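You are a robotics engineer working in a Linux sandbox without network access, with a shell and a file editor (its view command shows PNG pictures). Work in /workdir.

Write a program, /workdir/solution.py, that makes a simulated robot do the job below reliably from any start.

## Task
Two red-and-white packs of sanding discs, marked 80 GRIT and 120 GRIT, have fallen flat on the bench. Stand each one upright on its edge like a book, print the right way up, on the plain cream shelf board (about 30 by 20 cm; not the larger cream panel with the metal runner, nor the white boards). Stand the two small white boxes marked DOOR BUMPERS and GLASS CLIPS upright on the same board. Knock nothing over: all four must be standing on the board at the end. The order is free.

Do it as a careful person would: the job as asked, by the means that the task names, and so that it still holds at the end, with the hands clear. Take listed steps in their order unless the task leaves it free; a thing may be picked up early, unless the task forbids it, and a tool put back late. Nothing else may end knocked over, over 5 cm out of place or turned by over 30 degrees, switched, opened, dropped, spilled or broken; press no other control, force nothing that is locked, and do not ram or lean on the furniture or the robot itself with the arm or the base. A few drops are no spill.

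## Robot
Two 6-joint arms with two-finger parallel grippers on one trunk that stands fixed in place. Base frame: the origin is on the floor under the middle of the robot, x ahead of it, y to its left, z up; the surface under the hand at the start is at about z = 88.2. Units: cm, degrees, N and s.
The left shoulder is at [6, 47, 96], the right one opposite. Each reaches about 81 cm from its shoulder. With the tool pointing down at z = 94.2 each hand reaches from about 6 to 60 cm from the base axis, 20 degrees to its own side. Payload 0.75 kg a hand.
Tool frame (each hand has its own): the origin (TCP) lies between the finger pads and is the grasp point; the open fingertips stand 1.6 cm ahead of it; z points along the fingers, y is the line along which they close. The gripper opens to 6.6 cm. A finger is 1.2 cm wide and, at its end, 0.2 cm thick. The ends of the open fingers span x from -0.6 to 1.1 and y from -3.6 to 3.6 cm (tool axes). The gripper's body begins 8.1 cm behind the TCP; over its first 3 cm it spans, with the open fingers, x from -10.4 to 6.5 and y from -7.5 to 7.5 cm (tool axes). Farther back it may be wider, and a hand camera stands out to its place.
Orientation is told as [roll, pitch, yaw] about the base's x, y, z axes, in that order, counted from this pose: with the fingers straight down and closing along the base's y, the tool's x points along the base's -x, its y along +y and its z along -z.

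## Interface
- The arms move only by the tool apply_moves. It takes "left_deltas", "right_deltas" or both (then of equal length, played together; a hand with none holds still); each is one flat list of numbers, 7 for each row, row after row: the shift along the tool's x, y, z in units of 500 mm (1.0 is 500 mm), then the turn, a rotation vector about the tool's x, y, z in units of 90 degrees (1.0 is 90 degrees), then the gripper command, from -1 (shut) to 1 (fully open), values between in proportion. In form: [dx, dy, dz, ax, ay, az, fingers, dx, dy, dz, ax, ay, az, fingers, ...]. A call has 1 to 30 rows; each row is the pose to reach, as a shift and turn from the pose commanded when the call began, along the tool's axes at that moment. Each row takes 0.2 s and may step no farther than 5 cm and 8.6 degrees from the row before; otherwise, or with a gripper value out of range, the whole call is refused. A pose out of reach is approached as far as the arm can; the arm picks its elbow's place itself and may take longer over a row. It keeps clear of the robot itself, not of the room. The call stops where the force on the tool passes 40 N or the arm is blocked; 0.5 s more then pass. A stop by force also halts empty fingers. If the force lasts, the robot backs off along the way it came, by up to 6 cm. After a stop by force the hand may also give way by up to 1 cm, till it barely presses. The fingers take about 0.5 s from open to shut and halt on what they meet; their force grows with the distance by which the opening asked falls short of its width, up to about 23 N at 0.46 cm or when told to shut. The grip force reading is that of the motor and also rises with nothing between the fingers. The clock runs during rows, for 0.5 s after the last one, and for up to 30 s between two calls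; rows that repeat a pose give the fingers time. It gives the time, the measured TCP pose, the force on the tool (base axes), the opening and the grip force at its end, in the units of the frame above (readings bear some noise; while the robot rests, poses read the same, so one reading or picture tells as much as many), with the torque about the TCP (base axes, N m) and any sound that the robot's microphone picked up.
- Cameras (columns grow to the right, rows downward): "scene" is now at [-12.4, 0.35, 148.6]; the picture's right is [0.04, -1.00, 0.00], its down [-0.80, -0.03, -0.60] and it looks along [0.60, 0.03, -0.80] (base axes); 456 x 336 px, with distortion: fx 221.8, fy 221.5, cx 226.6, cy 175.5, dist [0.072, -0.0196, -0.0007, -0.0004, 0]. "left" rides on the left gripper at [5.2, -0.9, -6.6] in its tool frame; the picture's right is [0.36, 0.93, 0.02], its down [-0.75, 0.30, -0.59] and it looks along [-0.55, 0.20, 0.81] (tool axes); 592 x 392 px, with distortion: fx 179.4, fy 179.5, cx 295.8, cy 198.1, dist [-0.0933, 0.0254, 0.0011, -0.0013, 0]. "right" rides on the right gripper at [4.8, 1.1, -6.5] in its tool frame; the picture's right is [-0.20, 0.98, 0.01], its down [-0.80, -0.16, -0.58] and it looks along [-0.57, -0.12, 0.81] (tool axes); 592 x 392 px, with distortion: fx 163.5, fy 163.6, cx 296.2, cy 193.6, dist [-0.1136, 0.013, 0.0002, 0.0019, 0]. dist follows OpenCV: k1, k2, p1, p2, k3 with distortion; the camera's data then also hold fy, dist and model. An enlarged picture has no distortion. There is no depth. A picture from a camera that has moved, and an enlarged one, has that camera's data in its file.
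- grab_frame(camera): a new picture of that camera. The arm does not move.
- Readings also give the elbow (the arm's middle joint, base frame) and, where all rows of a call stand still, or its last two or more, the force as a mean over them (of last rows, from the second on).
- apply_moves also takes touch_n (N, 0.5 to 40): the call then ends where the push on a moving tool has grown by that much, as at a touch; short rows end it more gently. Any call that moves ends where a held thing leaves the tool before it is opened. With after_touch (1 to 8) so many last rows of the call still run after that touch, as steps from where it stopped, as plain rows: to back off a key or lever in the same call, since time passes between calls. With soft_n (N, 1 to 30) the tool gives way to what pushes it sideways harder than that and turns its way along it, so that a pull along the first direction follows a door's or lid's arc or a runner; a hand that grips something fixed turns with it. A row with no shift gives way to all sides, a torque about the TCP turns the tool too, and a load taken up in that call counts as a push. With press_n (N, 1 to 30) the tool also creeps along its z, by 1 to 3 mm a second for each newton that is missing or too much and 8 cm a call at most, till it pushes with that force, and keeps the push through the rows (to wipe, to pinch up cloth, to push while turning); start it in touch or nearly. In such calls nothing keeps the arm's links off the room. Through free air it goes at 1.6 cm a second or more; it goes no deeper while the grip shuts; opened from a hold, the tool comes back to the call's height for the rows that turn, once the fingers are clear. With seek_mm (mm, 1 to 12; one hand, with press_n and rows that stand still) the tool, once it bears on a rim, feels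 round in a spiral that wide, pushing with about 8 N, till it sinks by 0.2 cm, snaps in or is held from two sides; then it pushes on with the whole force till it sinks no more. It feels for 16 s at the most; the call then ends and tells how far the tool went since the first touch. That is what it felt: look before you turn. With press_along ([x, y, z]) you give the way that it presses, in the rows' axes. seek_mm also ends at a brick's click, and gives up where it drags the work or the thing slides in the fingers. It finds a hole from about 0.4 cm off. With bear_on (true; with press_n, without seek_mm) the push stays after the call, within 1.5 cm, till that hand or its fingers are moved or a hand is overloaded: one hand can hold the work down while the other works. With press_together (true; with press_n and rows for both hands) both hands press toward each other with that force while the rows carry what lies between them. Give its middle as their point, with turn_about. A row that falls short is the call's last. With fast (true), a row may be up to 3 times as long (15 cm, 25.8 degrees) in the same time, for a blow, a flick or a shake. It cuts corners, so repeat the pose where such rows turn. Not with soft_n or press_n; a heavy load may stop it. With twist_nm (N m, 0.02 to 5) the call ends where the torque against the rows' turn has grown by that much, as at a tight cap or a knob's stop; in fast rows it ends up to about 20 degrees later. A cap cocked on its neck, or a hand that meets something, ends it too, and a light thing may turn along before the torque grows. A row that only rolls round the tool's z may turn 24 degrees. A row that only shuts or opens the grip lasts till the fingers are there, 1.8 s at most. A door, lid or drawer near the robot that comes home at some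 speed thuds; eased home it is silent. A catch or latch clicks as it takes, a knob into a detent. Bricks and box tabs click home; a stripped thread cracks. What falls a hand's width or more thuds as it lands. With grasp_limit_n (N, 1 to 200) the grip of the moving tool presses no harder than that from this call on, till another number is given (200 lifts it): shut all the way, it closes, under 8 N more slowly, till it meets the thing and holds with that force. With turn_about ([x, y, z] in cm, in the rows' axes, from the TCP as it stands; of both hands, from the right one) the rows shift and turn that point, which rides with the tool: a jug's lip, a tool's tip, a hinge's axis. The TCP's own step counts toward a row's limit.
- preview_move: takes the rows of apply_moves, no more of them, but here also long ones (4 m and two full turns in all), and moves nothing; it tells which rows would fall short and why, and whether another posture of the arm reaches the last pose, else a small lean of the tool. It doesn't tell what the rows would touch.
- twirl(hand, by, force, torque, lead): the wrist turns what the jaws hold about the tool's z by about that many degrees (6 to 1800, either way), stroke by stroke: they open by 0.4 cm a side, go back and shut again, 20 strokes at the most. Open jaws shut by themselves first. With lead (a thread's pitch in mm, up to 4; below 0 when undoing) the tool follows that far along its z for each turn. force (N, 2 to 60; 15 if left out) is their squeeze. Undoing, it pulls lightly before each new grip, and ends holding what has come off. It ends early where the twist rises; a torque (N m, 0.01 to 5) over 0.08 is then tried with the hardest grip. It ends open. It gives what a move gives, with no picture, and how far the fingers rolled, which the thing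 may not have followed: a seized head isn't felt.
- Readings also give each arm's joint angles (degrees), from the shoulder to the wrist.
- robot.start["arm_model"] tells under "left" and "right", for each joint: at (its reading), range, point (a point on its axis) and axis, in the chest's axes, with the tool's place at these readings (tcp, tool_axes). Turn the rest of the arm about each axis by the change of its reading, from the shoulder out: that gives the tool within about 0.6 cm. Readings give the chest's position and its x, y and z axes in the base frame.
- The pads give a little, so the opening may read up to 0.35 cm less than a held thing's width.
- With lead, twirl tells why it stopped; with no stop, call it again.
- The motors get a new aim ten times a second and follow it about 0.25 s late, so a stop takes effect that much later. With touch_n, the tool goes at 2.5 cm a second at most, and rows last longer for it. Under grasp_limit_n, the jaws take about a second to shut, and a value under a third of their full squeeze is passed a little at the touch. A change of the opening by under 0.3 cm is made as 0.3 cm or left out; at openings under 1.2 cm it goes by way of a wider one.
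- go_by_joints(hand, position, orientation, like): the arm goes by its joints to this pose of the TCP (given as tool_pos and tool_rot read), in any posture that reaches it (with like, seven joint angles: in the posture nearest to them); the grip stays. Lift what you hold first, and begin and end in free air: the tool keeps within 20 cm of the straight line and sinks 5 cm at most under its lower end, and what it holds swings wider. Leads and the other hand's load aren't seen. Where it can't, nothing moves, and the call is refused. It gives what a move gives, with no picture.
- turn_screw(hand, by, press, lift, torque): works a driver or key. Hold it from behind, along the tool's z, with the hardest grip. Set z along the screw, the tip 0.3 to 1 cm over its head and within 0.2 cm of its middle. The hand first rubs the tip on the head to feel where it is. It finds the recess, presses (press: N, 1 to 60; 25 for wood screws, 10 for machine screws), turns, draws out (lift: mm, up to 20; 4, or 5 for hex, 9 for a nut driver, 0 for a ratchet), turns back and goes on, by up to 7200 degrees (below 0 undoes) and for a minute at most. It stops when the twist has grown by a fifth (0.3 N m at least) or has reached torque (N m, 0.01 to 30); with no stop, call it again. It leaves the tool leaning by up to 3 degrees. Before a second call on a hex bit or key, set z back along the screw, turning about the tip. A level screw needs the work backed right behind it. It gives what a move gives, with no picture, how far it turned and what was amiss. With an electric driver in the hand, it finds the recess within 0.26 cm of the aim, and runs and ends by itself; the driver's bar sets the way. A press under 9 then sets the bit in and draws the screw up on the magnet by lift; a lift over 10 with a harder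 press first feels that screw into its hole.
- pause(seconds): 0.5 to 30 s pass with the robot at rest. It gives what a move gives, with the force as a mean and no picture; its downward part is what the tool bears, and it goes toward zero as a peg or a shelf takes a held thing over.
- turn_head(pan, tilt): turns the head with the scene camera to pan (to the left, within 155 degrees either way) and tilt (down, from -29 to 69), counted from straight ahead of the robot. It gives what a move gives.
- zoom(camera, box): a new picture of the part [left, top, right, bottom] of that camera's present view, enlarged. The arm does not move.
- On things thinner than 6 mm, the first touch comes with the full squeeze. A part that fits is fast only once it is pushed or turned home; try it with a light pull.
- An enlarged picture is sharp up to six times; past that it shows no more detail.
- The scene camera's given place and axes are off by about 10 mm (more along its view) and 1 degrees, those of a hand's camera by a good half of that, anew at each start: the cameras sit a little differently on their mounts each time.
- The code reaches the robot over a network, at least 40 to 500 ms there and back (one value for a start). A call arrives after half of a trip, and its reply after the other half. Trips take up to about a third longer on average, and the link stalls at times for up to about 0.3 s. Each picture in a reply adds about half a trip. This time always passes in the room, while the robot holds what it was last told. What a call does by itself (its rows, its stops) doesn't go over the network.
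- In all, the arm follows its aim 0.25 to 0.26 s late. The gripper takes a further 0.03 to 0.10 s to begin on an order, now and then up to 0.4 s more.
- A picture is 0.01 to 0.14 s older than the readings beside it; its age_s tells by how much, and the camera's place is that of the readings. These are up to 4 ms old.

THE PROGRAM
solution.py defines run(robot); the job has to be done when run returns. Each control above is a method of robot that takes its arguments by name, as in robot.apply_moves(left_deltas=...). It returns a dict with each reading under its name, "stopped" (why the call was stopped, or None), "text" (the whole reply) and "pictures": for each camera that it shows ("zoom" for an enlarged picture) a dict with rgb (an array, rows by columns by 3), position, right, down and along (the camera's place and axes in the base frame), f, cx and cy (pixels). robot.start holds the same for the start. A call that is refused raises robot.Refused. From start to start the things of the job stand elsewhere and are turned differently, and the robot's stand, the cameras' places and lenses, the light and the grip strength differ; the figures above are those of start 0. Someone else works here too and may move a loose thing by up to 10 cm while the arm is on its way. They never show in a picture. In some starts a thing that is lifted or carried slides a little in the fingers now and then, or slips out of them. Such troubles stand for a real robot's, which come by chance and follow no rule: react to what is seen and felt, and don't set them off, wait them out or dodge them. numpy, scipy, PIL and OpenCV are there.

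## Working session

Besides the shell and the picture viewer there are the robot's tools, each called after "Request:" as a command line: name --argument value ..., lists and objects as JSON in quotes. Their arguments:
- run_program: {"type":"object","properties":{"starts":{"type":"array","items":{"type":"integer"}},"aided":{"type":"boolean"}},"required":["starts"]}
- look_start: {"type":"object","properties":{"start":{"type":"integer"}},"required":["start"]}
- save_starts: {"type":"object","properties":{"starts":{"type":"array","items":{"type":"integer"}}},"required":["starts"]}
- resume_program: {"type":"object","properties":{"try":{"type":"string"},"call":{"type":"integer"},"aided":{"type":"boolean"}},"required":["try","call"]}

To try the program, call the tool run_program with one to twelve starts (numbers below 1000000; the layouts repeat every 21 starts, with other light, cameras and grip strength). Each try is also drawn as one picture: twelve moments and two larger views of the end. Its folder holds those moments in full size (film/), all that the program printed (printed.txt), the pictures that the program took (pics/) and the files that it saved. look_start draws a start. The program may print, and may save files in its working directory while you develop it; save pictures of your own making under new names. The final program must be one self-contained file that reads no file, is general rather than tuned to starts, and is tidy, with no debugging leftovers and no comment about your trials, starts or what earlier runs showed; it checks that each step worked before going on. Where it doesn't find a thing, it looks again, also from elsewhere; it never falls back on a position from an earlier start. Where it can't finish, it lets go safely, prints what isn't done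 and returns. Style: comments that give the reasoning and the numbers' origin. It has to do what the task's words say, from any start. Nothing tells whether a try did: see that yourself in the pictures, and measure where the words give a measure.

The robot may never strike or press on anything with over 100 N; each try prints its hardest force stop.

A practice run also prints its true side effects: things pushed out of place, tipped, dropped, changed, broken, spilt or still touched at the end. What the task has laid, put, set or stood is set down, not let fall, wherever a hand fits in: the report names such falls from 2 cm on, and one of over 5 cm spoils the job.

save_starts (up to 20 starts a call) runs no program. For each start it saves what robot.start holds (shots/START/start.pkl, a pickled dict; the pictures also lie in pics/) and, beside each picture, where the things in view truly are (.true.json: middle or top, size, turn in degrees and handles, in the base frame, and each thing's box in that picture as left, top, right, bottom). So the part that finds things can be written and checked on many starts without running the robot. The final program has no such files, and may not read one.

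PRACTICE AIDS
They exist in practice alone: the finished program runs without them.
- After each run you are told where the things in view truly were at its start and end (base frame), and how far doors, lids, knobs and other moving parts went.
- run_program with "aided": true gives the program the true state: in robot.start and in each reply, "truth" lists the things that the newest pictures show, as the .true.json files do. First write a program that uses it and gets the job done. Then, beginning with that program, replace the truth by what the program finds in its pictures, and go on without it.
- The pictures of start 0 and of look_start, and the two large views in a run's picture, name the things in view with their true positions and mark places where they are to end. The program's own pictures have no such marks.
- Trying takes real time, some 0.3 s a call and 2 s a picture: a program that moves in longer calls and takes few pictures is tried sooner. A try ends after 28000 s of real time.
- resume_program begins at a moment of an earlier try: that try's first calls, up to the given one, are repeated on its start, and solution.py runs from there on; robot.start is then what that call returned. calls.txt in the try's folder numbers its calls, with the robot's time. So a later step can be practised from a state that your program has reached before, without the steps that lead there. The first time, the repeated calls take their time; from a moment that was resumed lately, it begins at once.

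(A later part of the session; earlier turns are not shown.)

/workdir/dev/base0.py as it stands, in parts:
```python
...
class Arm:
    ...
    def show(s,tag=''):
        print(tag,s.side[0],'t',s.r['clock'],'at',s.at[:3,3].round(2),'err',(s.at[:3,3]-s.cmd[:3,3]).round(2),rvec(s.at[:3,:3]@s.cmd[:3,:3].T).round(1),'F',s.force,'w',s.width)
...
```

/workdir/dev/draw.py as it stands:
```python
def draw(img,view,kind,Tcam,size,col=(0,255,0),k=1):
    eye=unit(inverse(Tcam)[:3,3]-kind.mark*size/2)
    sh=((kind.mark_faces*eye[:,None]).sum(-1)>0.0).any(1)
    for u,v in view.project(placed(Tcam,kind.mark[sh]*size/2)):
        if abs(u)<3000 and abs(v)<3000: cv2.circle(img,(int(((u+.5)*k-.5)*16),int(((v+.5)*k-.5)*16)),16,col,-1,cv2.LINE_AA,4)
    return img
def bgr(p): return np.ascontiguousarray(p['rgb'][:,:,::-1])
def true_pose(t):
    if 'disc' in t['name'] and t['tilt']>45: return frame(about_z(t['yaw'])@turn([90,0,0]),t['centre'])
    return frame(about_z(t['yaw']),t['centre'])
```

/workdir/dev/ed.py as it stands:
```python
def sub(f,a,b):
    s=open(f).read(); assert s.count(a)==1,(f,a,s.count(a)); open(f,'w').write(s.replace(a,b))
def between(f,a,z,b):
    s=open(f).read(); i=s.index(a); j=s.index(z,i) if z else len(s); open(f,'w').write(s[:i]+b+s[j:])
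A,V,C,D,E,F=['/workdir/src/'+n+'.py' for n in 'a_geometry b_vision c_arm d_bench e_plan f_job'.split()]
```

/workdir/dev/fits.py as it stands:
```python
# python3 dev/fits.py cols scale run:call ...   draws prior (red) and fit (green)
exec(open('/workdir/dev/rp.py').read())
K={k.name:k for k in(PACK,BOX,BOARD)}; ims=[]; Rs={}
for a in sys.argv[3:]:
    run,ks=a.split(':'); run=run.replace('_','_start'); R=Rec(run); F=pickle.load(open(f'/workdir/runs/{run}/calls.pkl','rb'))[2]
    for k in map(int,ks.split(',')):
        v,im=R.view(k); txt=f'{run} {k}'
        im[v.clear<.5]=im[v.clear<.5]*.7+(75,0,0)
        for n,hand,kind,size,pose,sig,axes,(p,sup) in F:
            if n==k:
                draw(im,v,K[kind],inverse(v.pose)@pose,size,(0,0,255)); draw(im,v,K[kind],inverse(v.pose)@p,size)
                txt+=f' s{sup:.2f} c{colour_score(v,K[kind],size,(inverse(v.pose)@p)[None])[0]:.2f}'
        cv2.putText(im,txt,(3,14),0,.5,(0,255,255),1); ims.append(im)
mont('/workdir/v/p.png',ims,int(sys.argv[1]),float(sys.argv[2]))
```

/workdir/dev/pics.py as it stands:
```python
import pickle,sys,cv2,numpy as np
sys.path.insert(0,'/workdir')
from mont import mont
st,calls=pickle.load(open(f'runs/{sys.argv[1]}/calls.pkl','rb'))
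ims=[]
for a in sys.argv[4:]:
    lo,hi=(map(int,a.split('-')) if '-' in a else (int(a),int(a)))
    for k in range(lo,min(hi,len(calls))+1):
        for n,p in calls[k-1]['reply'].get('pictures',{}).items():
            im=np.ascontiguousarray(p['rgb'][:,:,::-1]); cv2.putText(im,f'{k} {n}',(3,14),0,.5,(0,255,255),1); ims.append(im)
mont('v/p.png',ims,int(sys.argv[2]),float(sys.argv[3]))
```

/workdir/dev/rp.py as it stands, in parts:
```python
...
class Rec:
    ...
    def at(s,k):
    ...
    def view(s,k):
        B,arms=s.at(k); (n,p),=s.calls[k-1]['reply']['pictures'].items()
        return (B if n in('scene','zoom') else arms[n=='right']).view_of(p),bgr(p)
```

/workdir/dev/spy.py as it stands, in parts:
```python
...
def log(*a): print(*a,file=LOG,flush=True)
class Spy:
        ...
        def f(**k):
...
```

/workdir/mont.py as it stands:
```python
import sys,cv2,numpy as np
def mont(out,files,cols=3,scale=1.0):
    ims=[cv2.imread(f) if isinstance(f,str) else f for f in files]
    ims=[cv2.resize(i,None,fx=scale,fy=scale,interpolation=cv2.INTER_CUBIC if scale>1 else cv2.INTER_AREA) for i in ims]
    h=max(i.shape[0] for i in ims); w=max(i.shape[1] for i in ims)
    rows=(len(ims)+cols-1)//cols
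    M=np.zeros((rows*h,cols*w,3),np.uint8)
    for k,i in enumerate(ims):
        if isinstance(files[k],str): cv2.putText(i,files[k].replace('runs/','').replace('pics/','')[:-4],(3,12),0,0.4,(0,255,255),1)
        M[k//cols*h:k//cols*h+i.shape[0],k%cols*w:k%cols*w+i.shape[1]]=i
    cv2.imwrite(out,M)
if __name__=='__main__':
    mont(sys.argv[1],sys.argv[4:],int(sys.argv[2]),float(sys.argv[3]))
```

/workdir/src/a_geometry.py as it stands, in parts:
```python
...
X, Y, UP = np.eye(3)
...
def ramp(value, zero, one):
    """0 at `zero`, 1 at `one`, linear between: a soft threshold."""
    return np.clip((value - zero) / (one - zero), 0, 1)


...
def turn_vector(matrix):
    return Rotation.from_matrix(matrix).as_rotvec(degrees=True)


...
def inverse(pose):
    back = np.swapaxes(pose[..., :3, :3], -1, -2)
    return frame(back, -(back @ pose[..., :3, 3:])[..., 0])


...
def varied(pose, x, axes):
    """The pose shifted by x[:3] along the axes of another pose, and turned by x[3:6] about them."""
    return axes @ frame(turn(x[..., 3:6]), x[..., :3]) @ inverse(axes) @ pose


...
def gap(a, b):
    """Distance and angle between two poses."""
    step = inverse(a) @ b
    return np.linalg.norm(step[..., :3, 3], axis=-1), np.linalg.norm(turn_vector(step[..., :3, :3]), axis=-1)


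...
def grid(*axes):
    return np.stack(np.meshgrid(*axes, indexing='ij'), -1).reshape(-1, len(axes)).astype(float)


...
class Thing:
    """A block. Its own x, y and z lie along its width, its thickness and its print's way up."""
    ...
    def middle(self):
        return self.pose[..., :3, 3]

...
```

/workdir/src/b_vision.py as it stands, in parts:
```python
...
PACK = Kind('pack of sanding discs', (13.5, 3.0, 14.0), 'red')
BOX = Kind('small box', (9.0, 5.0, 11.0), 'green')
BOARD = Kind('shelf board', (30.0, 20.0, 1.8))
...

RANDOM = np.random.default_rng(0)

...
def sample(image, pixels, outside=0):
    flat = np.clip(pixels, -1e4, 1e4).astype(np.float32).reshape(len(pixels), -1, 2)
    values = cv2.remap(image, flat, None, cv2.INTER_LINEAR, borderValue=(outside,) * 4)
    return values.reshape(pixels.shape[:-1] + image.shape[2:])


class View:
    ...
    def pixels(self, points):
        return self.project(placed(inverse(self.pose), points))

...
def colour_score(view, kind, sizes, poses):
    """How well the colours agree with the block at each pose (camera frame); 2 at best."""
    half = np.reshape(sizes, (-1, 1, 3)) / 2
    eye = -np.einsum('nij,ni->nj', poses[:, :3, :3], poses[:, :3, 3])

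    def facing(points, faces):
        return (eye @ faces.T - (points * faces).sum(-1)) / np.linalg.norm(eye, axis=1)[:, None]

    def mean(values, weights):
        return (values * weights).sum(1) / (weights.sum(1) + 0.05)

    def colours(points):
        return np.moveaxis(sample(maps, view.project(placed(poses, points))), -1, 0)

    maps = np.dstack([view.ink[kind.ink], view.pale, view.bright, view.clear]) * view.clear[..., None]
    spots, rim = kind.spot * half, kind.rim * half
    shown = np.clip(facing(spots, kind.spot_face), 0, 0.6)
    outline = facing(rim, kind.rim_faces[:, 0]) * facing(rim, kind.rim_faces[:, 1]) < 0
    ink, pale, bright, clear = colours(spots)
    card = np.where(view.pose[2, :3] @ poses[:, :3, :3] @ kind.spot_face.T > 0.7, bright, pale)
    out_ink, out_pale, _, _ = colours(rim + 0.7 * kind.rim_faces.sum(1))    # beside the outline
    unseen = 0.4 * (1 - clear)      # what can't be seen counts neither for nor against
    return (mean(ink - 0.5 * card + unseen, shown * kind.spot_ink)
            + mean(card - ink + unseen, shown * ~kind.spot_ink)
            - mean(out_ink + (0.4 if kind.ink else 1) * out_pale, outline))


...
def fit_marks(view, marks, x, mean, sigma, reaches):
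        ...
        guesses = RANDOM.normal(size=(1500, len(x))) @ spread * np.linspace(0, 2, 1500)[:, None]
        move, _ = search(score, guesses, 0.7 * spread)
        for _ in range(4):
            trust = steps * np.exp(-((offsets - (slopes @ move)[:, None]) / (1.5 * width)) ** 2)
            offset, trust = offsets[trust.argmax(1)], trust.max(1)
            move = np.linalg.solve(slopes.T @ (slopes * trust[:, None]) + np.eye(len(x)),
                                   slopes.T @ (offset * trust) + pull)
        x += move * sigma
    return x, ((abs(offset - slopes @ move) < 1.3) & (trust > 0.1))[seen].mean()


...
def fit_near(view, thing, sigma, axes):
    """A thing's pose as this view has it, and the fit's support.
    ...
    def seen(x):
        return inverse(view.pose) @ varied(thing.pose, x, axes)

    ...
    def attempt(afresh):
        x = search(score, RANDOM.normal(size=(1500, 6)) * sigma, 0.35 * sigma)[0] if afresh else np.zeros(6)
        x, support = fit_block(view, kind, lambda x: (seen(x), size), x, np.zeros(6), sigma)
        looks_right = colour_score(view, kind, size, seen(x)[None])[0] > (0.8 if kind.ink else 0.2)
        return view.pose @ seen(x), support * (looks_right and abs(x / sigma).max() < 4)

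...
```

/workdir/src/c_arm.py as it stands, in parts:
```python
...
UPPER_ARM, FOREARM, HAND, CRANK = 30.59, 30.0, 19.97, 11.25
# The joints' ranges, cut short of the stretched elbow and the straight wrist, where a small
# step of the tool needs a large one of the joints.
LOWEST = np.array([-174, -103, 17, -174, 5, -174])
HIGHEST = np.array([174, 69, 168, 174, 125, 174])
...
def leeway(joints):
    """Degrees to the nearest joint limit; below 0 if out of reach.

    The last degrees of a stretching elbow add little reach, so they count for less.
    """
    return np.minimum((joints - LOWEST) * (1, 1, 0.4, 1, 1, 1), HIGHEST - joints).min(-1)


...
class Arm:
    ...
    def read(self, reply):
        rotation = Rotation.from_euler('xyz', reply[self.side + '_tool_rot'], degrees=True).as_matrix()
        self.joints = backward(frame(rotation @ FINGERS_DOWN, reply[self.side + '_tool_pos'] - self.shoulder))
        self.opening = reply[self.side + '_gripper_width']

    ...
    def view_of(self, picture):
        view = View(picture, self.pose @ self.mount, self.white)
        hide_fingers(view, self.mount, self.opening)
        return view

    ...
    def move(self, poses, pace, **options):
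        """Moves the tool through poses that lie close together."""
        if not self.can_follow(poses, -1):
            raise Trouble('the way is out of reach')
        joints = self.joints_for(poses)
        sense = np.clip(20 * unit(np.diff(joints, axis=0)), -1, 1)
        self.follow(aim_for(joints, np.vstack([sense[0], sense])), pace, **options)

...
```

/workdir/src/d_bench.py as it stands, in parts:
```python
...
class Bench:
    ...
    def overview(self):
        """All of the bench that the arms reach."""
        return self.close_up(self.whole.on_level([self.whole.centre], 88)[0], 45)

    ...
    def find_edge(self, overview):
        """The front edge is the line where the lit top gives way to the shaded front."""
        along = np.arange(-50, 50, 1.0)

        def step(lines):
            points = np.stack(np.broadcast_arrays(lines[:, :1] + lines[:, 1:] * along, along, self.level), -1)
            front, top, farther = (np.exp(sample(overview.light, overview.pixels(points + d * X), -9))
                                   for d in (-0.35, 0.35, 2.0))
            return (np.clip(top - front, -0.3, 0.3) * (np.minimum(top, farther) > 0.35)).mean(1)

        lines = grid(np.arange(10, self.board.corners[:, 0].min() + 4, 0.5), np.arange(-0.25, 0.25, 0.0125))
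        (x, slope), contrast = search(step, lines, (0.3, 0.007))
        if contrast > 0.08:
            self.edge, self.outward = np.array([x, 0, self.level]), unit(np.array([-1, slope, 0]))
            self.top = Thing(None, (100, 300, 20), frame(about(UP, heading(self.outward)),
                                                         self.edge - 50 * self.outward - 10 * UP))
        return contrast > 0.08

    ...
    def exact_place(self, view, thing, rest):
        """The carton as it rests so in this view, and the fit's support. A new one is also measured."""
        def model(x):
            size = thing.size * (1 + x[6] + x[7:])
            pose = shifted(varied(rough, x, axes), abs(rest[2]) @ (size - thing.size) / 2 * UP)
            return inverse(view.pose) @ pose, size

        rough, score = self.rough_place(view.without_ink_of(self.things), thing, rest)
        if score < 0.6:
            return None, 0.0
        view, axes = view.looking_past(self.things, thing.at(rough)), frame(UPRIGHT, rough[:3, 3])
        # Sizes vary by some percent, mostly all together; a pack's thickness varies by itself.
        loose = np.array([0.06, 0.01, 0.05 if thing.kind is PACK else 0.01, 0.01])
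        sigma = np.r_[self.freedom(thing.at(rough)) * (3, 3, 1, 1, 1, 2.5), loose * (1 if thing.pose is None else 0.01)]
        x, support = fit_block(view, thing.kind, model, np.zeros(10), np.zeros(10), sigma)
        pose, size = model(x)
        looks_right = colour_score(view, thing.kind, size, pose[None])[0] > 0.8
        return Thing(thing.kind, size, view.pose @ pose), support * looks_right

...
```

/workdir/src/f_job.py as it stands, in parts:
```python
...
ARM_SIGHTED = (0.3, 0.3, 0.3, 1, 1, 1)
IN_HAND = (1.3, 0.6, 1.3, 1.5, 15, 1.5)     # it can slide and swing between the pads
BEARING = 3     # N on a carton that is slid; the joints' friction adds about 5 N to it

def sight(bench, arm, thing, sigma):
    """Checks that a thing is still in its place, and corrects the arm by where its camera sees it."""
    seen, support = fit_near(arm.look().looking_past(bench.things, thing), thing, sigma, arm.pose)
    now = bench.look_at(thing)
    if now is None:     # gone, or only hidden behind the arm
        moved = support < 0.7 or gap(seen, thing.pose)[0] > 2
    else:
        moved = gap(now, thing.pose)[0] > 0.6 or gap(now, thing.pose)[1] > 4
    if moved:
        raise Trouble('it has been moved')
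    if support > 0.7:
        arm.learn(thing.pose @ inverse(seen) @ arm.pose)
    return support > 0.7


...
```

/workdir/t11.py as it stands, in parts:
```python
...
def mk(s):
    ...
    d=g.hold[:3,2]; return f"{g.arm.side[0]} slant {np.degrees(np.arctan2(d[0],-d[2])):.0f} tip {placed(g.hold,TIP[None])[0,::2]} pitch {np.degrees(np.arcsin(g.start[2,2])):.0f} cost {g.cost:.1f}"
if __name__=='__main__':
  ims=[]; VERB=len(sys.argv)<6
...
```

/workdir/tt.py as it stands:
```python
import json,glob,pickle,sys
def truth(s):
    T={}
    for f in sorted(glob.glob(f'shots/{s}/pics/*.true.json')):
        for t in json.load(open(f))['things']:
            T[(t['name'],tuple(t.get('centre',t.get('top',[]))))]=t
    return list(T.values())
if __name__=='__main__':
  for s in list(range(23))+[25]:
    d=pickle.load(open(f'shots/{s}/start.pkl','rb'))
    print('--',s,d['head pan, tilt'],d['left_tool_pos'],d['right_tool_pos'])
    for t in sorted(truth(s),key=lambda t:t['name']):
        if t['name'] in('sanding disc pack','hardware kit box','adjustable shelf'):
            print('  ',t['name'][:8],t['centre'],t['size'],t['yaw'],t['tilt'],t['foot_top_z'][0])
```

View /workdir/v/p.png

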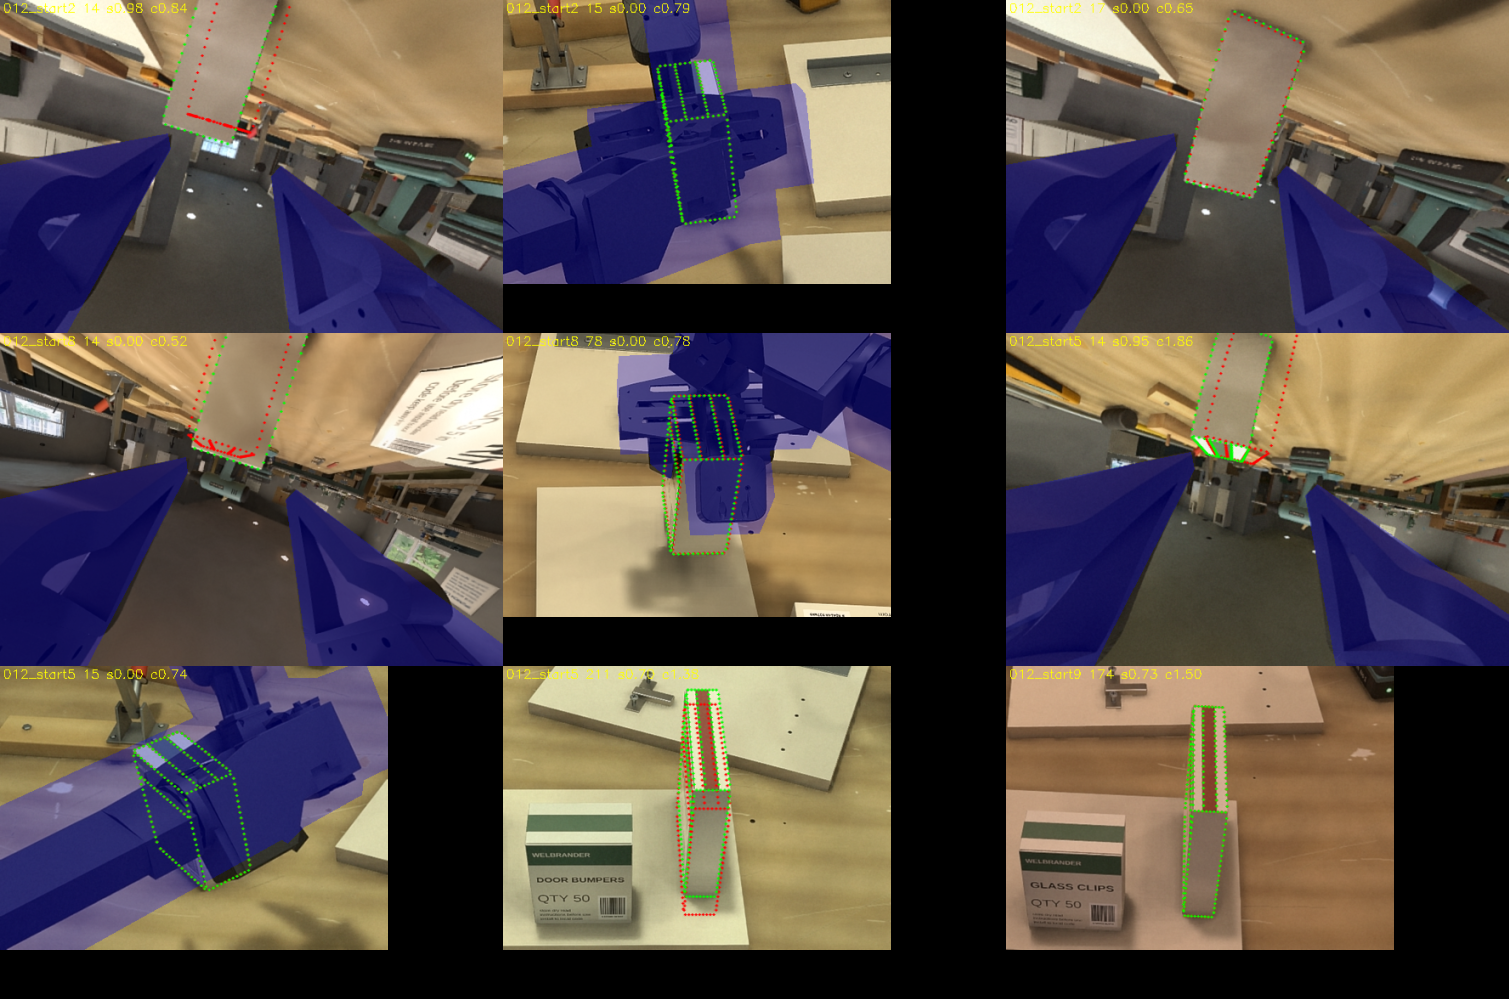

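```bash
cd /workdir && cat > lg.sh <<'EOF'
#!/bin/sh
# lg.sh 012_9 from to [pattern]
awk -v a=$2 -v b=$3 '{ if (match($0,/^\[[0-9]+\]/)) k=substr($0,2,RLENGTH-2)+0; if (k>=a && k<=b) print }' /workdir/runs/$(echo $1 | sed s/_/_start/)/log.txt | grep -E "${4:-.}" | tr -s ' ' | cut -c1-150 | head -40
EOF
chmod +x lg.sh
cat > t14.py <<'EOF'
exec(open('dev/rp.py').read())
K={k.name:k for k in(PACK,BOX,BOARD)}
for run in sys.argv[1:]:
    F=pickle.load(open(f'runs/{run}/calls.pkl','rb'))[2]; o=''
    for n,hand,kind,size,pose,sig,axes,(p,sup) in F:
        if sig[4]>10 and hand and n<230:
            d=inverse(axes)@p@inverse(pose)@axes; o+=f' {n}{kind[0]} {sup:.2f}{d[:3,3].round(1)}{turn_vector(d[:3,:3]).round()}'
    print(run[-6:],' '.join(o.split())[:420])
EOF
python3 t14.py 012_start{1,2,5,8}
cat > t15.py <<'EOF'
exec(open('dev/rp.py').read())
ims=[]
for run in sys.argv[1:]:
    R=Rec(run); B,arms=R.at(9); F=pickle.load(open(f'runs/{run}/calls.pkl','rb'))[2]
    b=[f for f in F if 'shelf' in f[2]][0]; B.board=Thing(BOARD,b[3],b[4]); B.level=B.board.middle[2]-.9
    p=R.calls[6]['reply']['pictures']['zoom']; v=B.view_of(p); B.find_edge(v); im=bgr(p)
    for u in v.pixels(B.edge+np.outer(np.arange(-50,50,4),np.cross(UP,B.outward))): cv2.circle(im,tuple(np.int32(u)),1,(0,255,0),-1)
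    ims.append(im); print(run,B.edge,B.outward)
mont('v/p.png',ims,3,1.1)
EOF
python3 t15.py 012_start{9,11,8}; cp v/p.png v/q.png
```

```text
start1 29s 0.00[-0. 0. -0.][0. 1. 0.] 34s 0.00[-0.3 0.2 0.2][0. 2. 0.] 70s 0.78[ 0.1 -0. -0.4][ 1. -0. 1.] 75s 0.73[ 0.9 -0.4 -0.7][ 0. 0. -0.] 127p 0.77[-0.4 -0. 0.5][-0. 1. -0.] 132p 0.83[ 0.5 -0.1 0.4][-0. -1. 0.] 181p 0.80[-0.1 0. 0.5][ 1. -0. 0.] 186p 0.85[ 0. -0.3 0.4][-0. 1. 0.]
start2 80s 0.00[0.5 0. 0.1][0. 1. 0.] 85s 0.00[-0.2 0.2 -0.2][ 0. -0. -0.] 139p 0.82[0.1 0. 0. ][-1. 0. 0.] 145p 0.87[ 0. 0.1 -0.1][ 1. -1. -0.] 199p 0.90[0.1 0. 0.2][-0. -0. 0.] 204p 0.90[ 0.4 -0.7 1.3][-1. 0. 1.] 209p 0.90[ 0.3 -0.6 0.1][-0. -0. 1.]
start5 69s 0.91[-0. 0. -0.1][ 0. 1. -0.] 74s 0.00[ 0. 0.4 -0.7][-1. 1. -0.] 128p 0.87[-0.3 -0. 0.7][-2. -1. 0.] 134p 0.79[ 0.4 -0.3 0.6][-1. 2. -0.] 187p 0.76[0.1 0.1 0. ][1. 1. 1.] 193p 0.81[ 0. 0.4 -0.1][ 0. -1. 0.] 198p 0.80[-0.6 -0.2 2.2][0. 2. 0.]
start8 69s 0.65[ 0.3 0.2 -0.6][-1. -0. -1.] 74s 0.43[ 0.3 0.4 -0.6][1. 1. 0.] 79s 0.72[ 0.1 -0.1 -0.4][-2. -0. -1.] 133p 0.88[ 0. -0.1 -0.1][ 1. -0. 0.] 138p 0.90[ 0.2 0. -0.3][ 0. -1. 0.] 189p 0.85[0.1 0.1 0. ][1. 2. 0.]
012_start9 [32.99  0.   85.39] [-1. -0.  0.]
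012_start11 [24.36  0.   88.31] [-1.    0.06  0.  ]
012_start8 [29.39  0.   87.4 ] [-1.    0.06  0.  ]
```

View /workdir/v/q.png

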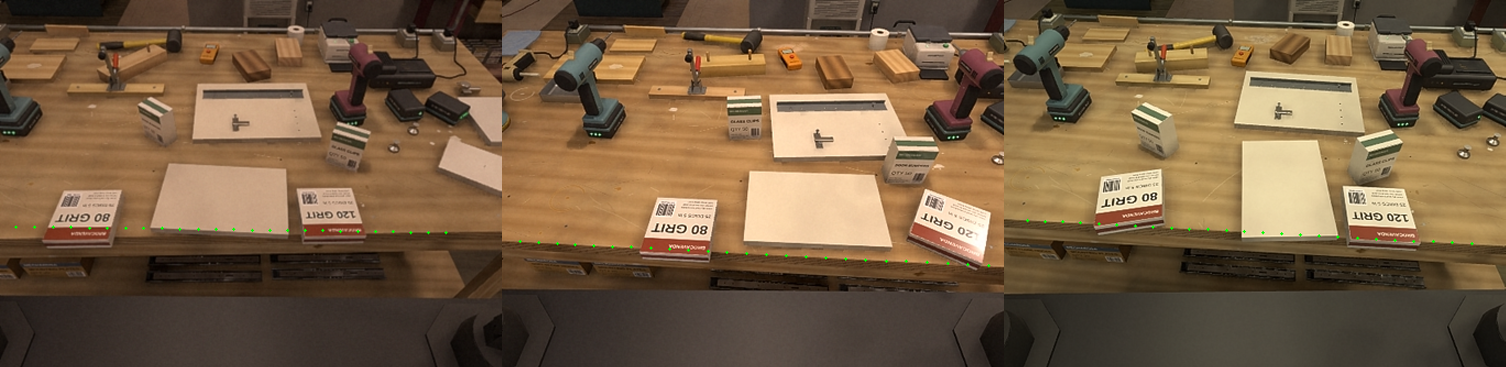

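```bash
cd /workdir && cat > t16.py <<'EOF'
exec(open('t11.py').read().split("if __name__")[0])
from mont import mont
ims=[]
for s in range(40):
    B=mk(s)
    if B is None: continue
    p=B.arms[0].robot.start['pictures']['scene']; B.correction=np.eye(4); B.white=None; v=B.view_of(p)
    d=np.arange(-8,12,.1); a=np.arange(-45,45,1.)
    P=B.edge+d[:,None,None]*B.outward+a[None,:,None]*np.cross(UP,B.outward); px=v.pixels(P)
    L=sample(v.light,px); L[(sample(v.clear,px)<.99)|(sample(v.bright,px)>.5)|(sample(v.ink['red'],px)>.5)]=np.nan
    m=np.nan_to_num(np.nanmedian(L,1)); im=np.full((130,200,3),255,np.uint8)
    im[100:]=cv2.resize(np.clip(sample(v.rgb,px)*220,0,255).astype(np.uint8).transpose(1,0,2)[:,:,::-1],(200,30))
    for l in(-.5,-1,-1.5,-2): im[int(-l*35)]=200
    cv2.polylines(im,[np.int32(np.c_[np.arange(200),-m*35])],False,(0,0,200)); cv2.putText(im,str(s),(170,14),0,.5,(0,0,0)); im[:,0]=0; ims.append(im)
mont('v/p.png',ims,7)
EOF
python3 -W ignore t16.py
```

```text
(no output)
```

View /workdir/v/p.png

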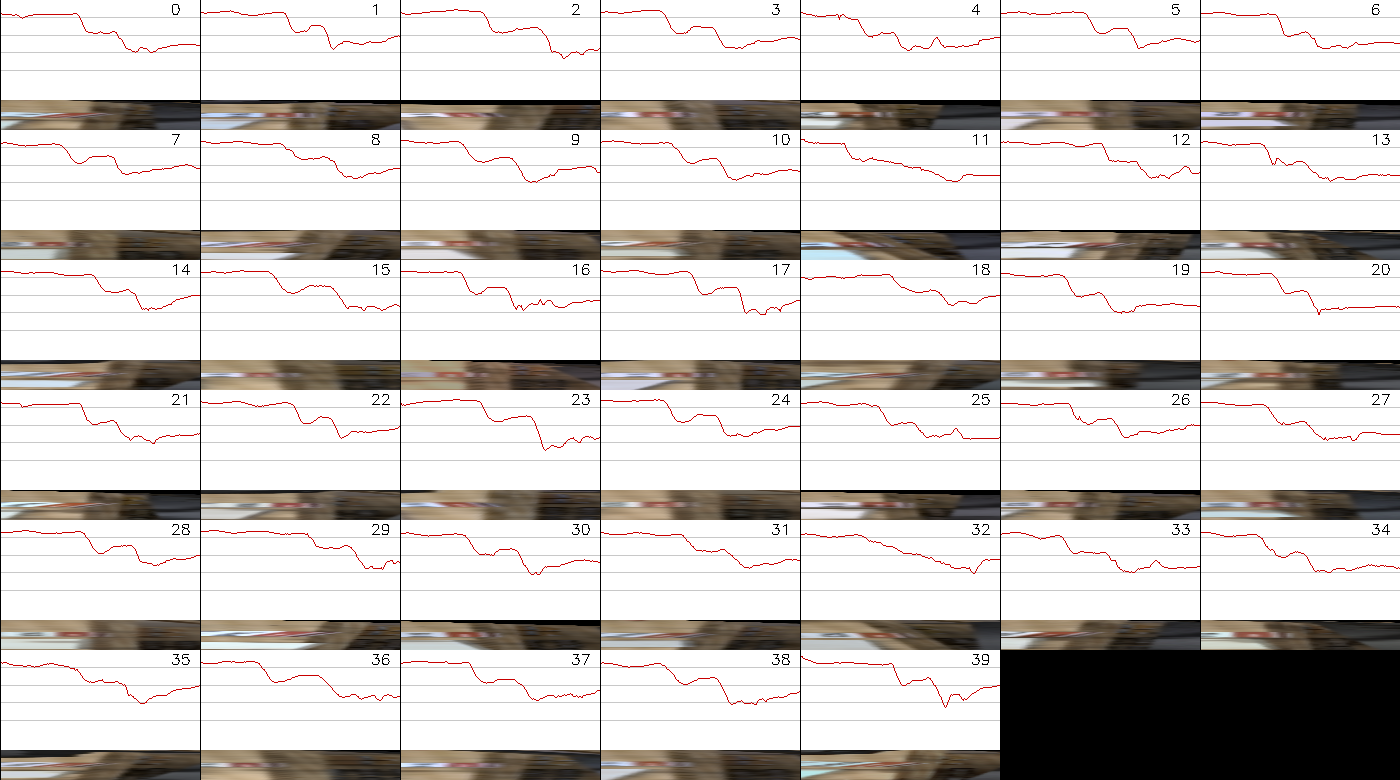

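```bash
cd /workdir && python3 - <<'EOF'
exec(open('dev/ed.py').read())
between(D,'        along = np.arange(-50, 50, 1.0)','        lines = grid(','''        along = np.arange(-50, 50, 1.0)
        lit = ramp(overview.light, -0.95, -0.35)        # the front's light is -0.9, the top's -0.4

        def step(lines):
            points = np.stack(np.broadcast_arrays(lines[:, :1] + lines[:, 1:] * along, along, self.level), -1)

            def at(image, cm):
                return sample(image, overview.pixels(points + cm * X))

            bare = at(overview.clear, -1) * (1 - at(overview.bright, 1))     # not a carton's or the board's edge
            return (bare * (at(lit, 0.35) - at(lit, -0.35) + at(lit, 1.5) - at(lit, -1.5)) / 2).mean(1)

''')
sub(D,"if contrast > 0.08:","if contrast > 0.15:"); sub(D,"return contrast > 0.08","return self.top is not None")
EOF
cat > t16.py <<'EOF'
exec(open('t11.py').read().split("if __name__")[0])
from mont import mont
ims=[]; _s=search; C=[]
def search(*a): r=_s(*a); C.append(r[1]); return r
for s in range(40):
    B=mk(s)
    p=B.arms[0].robot.start['pictures']['scene']; B.correction=np.eye(4); B.white=None; v=B.view_of(p); B.find_edge(v)
    im=np.ascontiguousarray(p['rgb'][:,:,::-1]); U=v.pixels(B.edge+np.outer(np.arange(-50,50,5),np.cross(UP,B.outward)))
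    for u in U: cv2.circle(im,tuple(np.int32(u+.5)),1,(0,255,0),-1)
    y=int(U[:,1].mean()); ims.append(im[y-35:y+35,70:390])
mont('v/p.png',ims,5); print(np.round(C,2).tolist())
EOF
python3 t16.py; cp v/p.png v/q.png; python3 t15.py 012_start{9,11,8}
```

```text
[0.5099999904632568, 0.49000000953674316, 0.6299999952316284, 0.550000011920929, 0.33000001311302185, 0.5099999904632568, 0.3700000047683716, 0.38999998569488525, 0.3799999952316284, 0.3199999928474426, 0.36000001430511475, 0.5199999809265137, 0.49000000953674316, 0.33000001311302185, 0.4699999988079071, 0.5600000023841858, 0.41999998688697815, 0.550000011920929, 0.5199999809265137, 0.28999999165534973, 0.41999998688697815, 0.5199999809265137, 0.5099999904632568, 0.5, 0.5400000214576721, 0.38999998569488525, 0.5, 0.3400000035762787, 0.41999998688697815, 0.3700000047683716, 0.38999998569488525, 0.38999998569488525, 0.5699999928474426, 0.3700000047683716, 0.30000001192092896, 0.3799999952316284, 0.5400000214576721, 0.47999998927116394, 0.47999998927116394, 0.5]
012_start9 [31.83  0.   85.39] [-1.   -0.04  0.  ]
012_start11 [24.41  0.   88.31] [-1.    0.06  0.  ]
012_start8 [29.54  0.   87.4 ] [-1.    0.06  0.  ]
```

View /workdir/v/q.png

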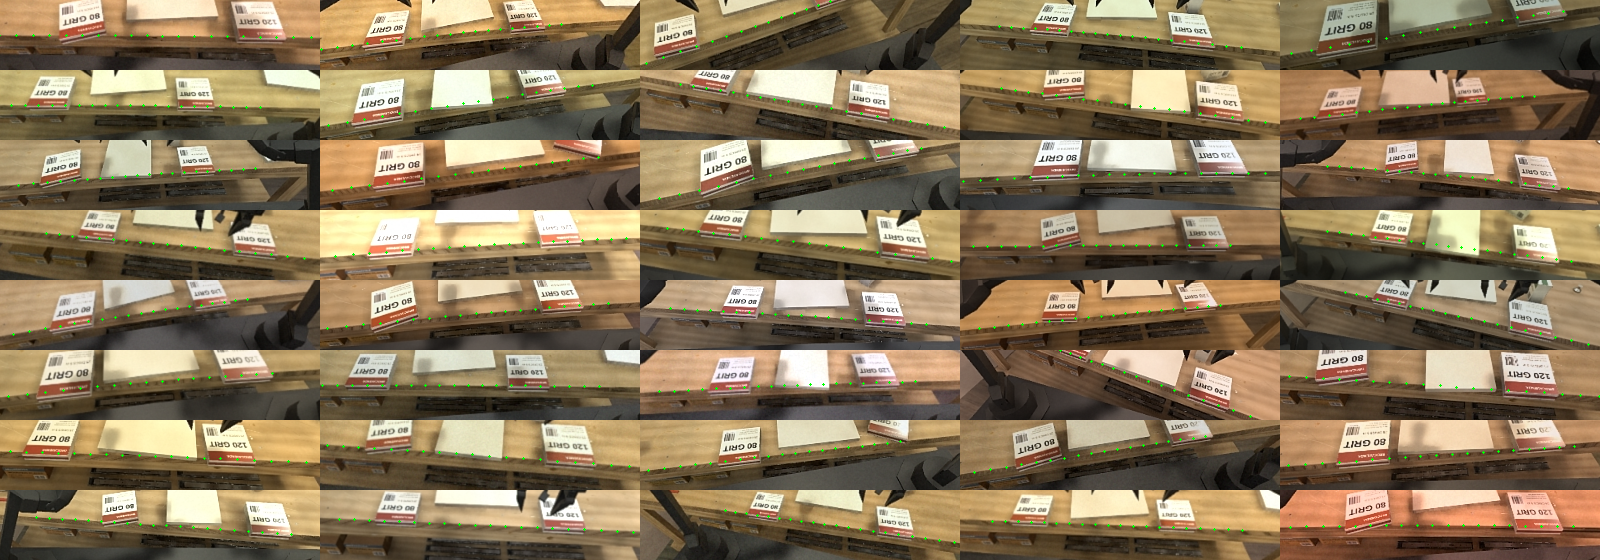

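```bash
cd /workdir && python3 - <<'EOF'
exec(open('dev/ed.py').read())
sub(V,'''    def mean(values, weights):
        return (values * weights).sum(1) / (weights.sum(1) + 0.05)
''','''    def mean(values, weights):
        return ((values * weights).sum(1) + 0.3 * UNSEEN) / (weights.sum(1) + 0.3)
''')
sub(V,"    unseen = 0.4 * (1 - clear)      # what can't be seen counts neither for nor against\n","    unseen = UNSEEN * (1 - clear)\n")
sub(V,"RANDOM = np.random","UNSEEN = 0.4    # the score of a colour that can't be seen: between right (1) and wrong (0 or less)\nRANDOM = np.random")
sub(V,"    return x, ((abs(offset - slopes @ move) < 1.3) & (trust > 0.1))[seen].mean()","""    found = (abs(offset - slopes @ move) < 1.3) & (trust > 0.1)
    # Between card and more card, or the board, an edge may be too faint to show.
    faint = np.minimum(*(sample(view.pale, pixels + side * outward) for side in (3, -3))) > 0.3
    return x, found.sum() / np.where(faint & ~found, 0.4, 1)[seen].sum()""")
sub(V,"(0.8 if kind.ink else 0.2)\n        return view.pose @ seen(x), support * (looks_right and abs(x / sigma).max() < 4)","(0.7 if kind.ink else 0.6)\n        return view.pose @ seen(x), support * looks_right")
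sub(D,"pose[None])[0] > 0.8","pose[None])[0] > 1.05")
sub(C,"LOWEST = np.array([-174, -103, 17,","LOWEST = np.array([-174, -103, 42,")
between(C,"# The joints' ranges","LOWEST =","""# The joints' ranges, cut short of the straight wrist, where a small step of the tool needs a large
# one of the joints, and of the stretched elbow, where friction alone reads as 40 N and stops a move.
""")
sub(C,'''    """Degrees to the nearest joint limit; below 0 if out of reach.

    The last degrees of a stretching elbow add little reach, so they count for less.
    """
    return np.minimum((joints - LOWEST) * (1, 1, 0.4,''','''    """Degrees to the nearest joint limit; below 0 if out of reach.

    The last degrees of a stretching elbow add little reach, so they count for less.
    """
    return np.minimum((joints - LOWEST) * (1, 1, 0.6,''')
between(F,"IN_HAND = ","BEARING =","IN_HAND = (1.3, 0.3, 1.3, 1.5, 15, 1.5)     # it can slide and swing between the pads\n")
sub(F,"gap(seen, thing.pose)[0] > 2","gap(seen, thing.pose)[0] > 1 + 2 * sigma[0]")
EOF
cat > t17.py <<'EOF'
exec(open('dev/rp.py').read())
K={k.name:k for k in(PACK,BOX,BOARD)}; ims=[]
for run in sys.argv[1:]:
    R=Rec(run); F=pickle.load(open(f'runs/{run}/calls.pkl','rb'))[2]; last=0
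    for n,hand,kind,size,pose,sig,axes,_ in F:
        if sig[4]>10 and hand and n<230 and n>last+15:
            last=n; v,im=R.view(n); t=Thing(K[kind],size,pose); p,s=fit_near(v,t,IN_HAND,axes); o=[]
            for x in ([0,0,-2,0,0,0],[1.5,0,1.5,0,10,0],[0,0,2,0,-35,0]):
                q,s2=fit_near(v,t.at(varied(pose,np.array(x,float),axes)),IN_HAND,axes); o.append('%.2f/%.1f/%.0f'%(s2,*gap(p,q)))
            print(run[-2:],n,kind[:4],'%.2f/%.1f/%.0f'%(s,*gap(p,pose)),*o)
            draw(im,v,t.kind,inverse(v.pose)@p,size); cv2.putText(im,f'{run} {n} {s:.2f}',(3,20),0,.7,(0,255,255),2); ims.append(im)
mont('v/p.png',ims,4,.62)
EOF
python3 t17.py 012_start{1,2,5,8}
```

```text
t1 29 smal 0.79/0.1/1 0.79/0.0/0 0.84/0.4/2 0.86/0.3/2
t1 70 smal 0.80/0.4/2 0.79/0.1/1 0.61/0.7/3 0.69/0.3/2
t1 127 pack 0.82/0.8/2 0.82/0.0/0 0.70/1.2/1 0.84/0.2/4
t1 181 pack 0.83/0.5/0 0.83/0.0/0 0.83/0.0/0 0.83/0.0/0
t2 80 smal 0.83/0.6/2 0.85/0.4/1 0.87/0.0/0 0.88/0.7/1
t2 139 pack 0.85/0.1/0 0.83/0.1/1 0.86/0.0/0 0.86/0.2/2
t2 199 pack 0.90/0.2/1 0.88/1.8/0 0.89/0.0/0 0.92/0.0/0
t5 69 smal 0.94/0.1/1 0.93/0.1/0 0.95/0.0/0 0.95/0.0/0
t5 128 pack 0.88/0.8/2 0.86/0.1/1 0.88/0.2/1 0.88/0.1/0
t5 187 pack 0.82/0.3/2 0.75/0.6/2 0.75/0.6/2 0.76/0.1/2
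t8 69 smal 0.70/0.6/1 0.71/0.0/0 0.56/1.7/1 0.67/1.1/1
t8 133 pack 0.96/0.1/1 0.67/1.7/9 0.00/1.9/10 0.82/0.0/0
t8 189 pack 0.91/0.3/2 0.92/0.0/0 0.90/0.0/0 0.85/0.1/1
```

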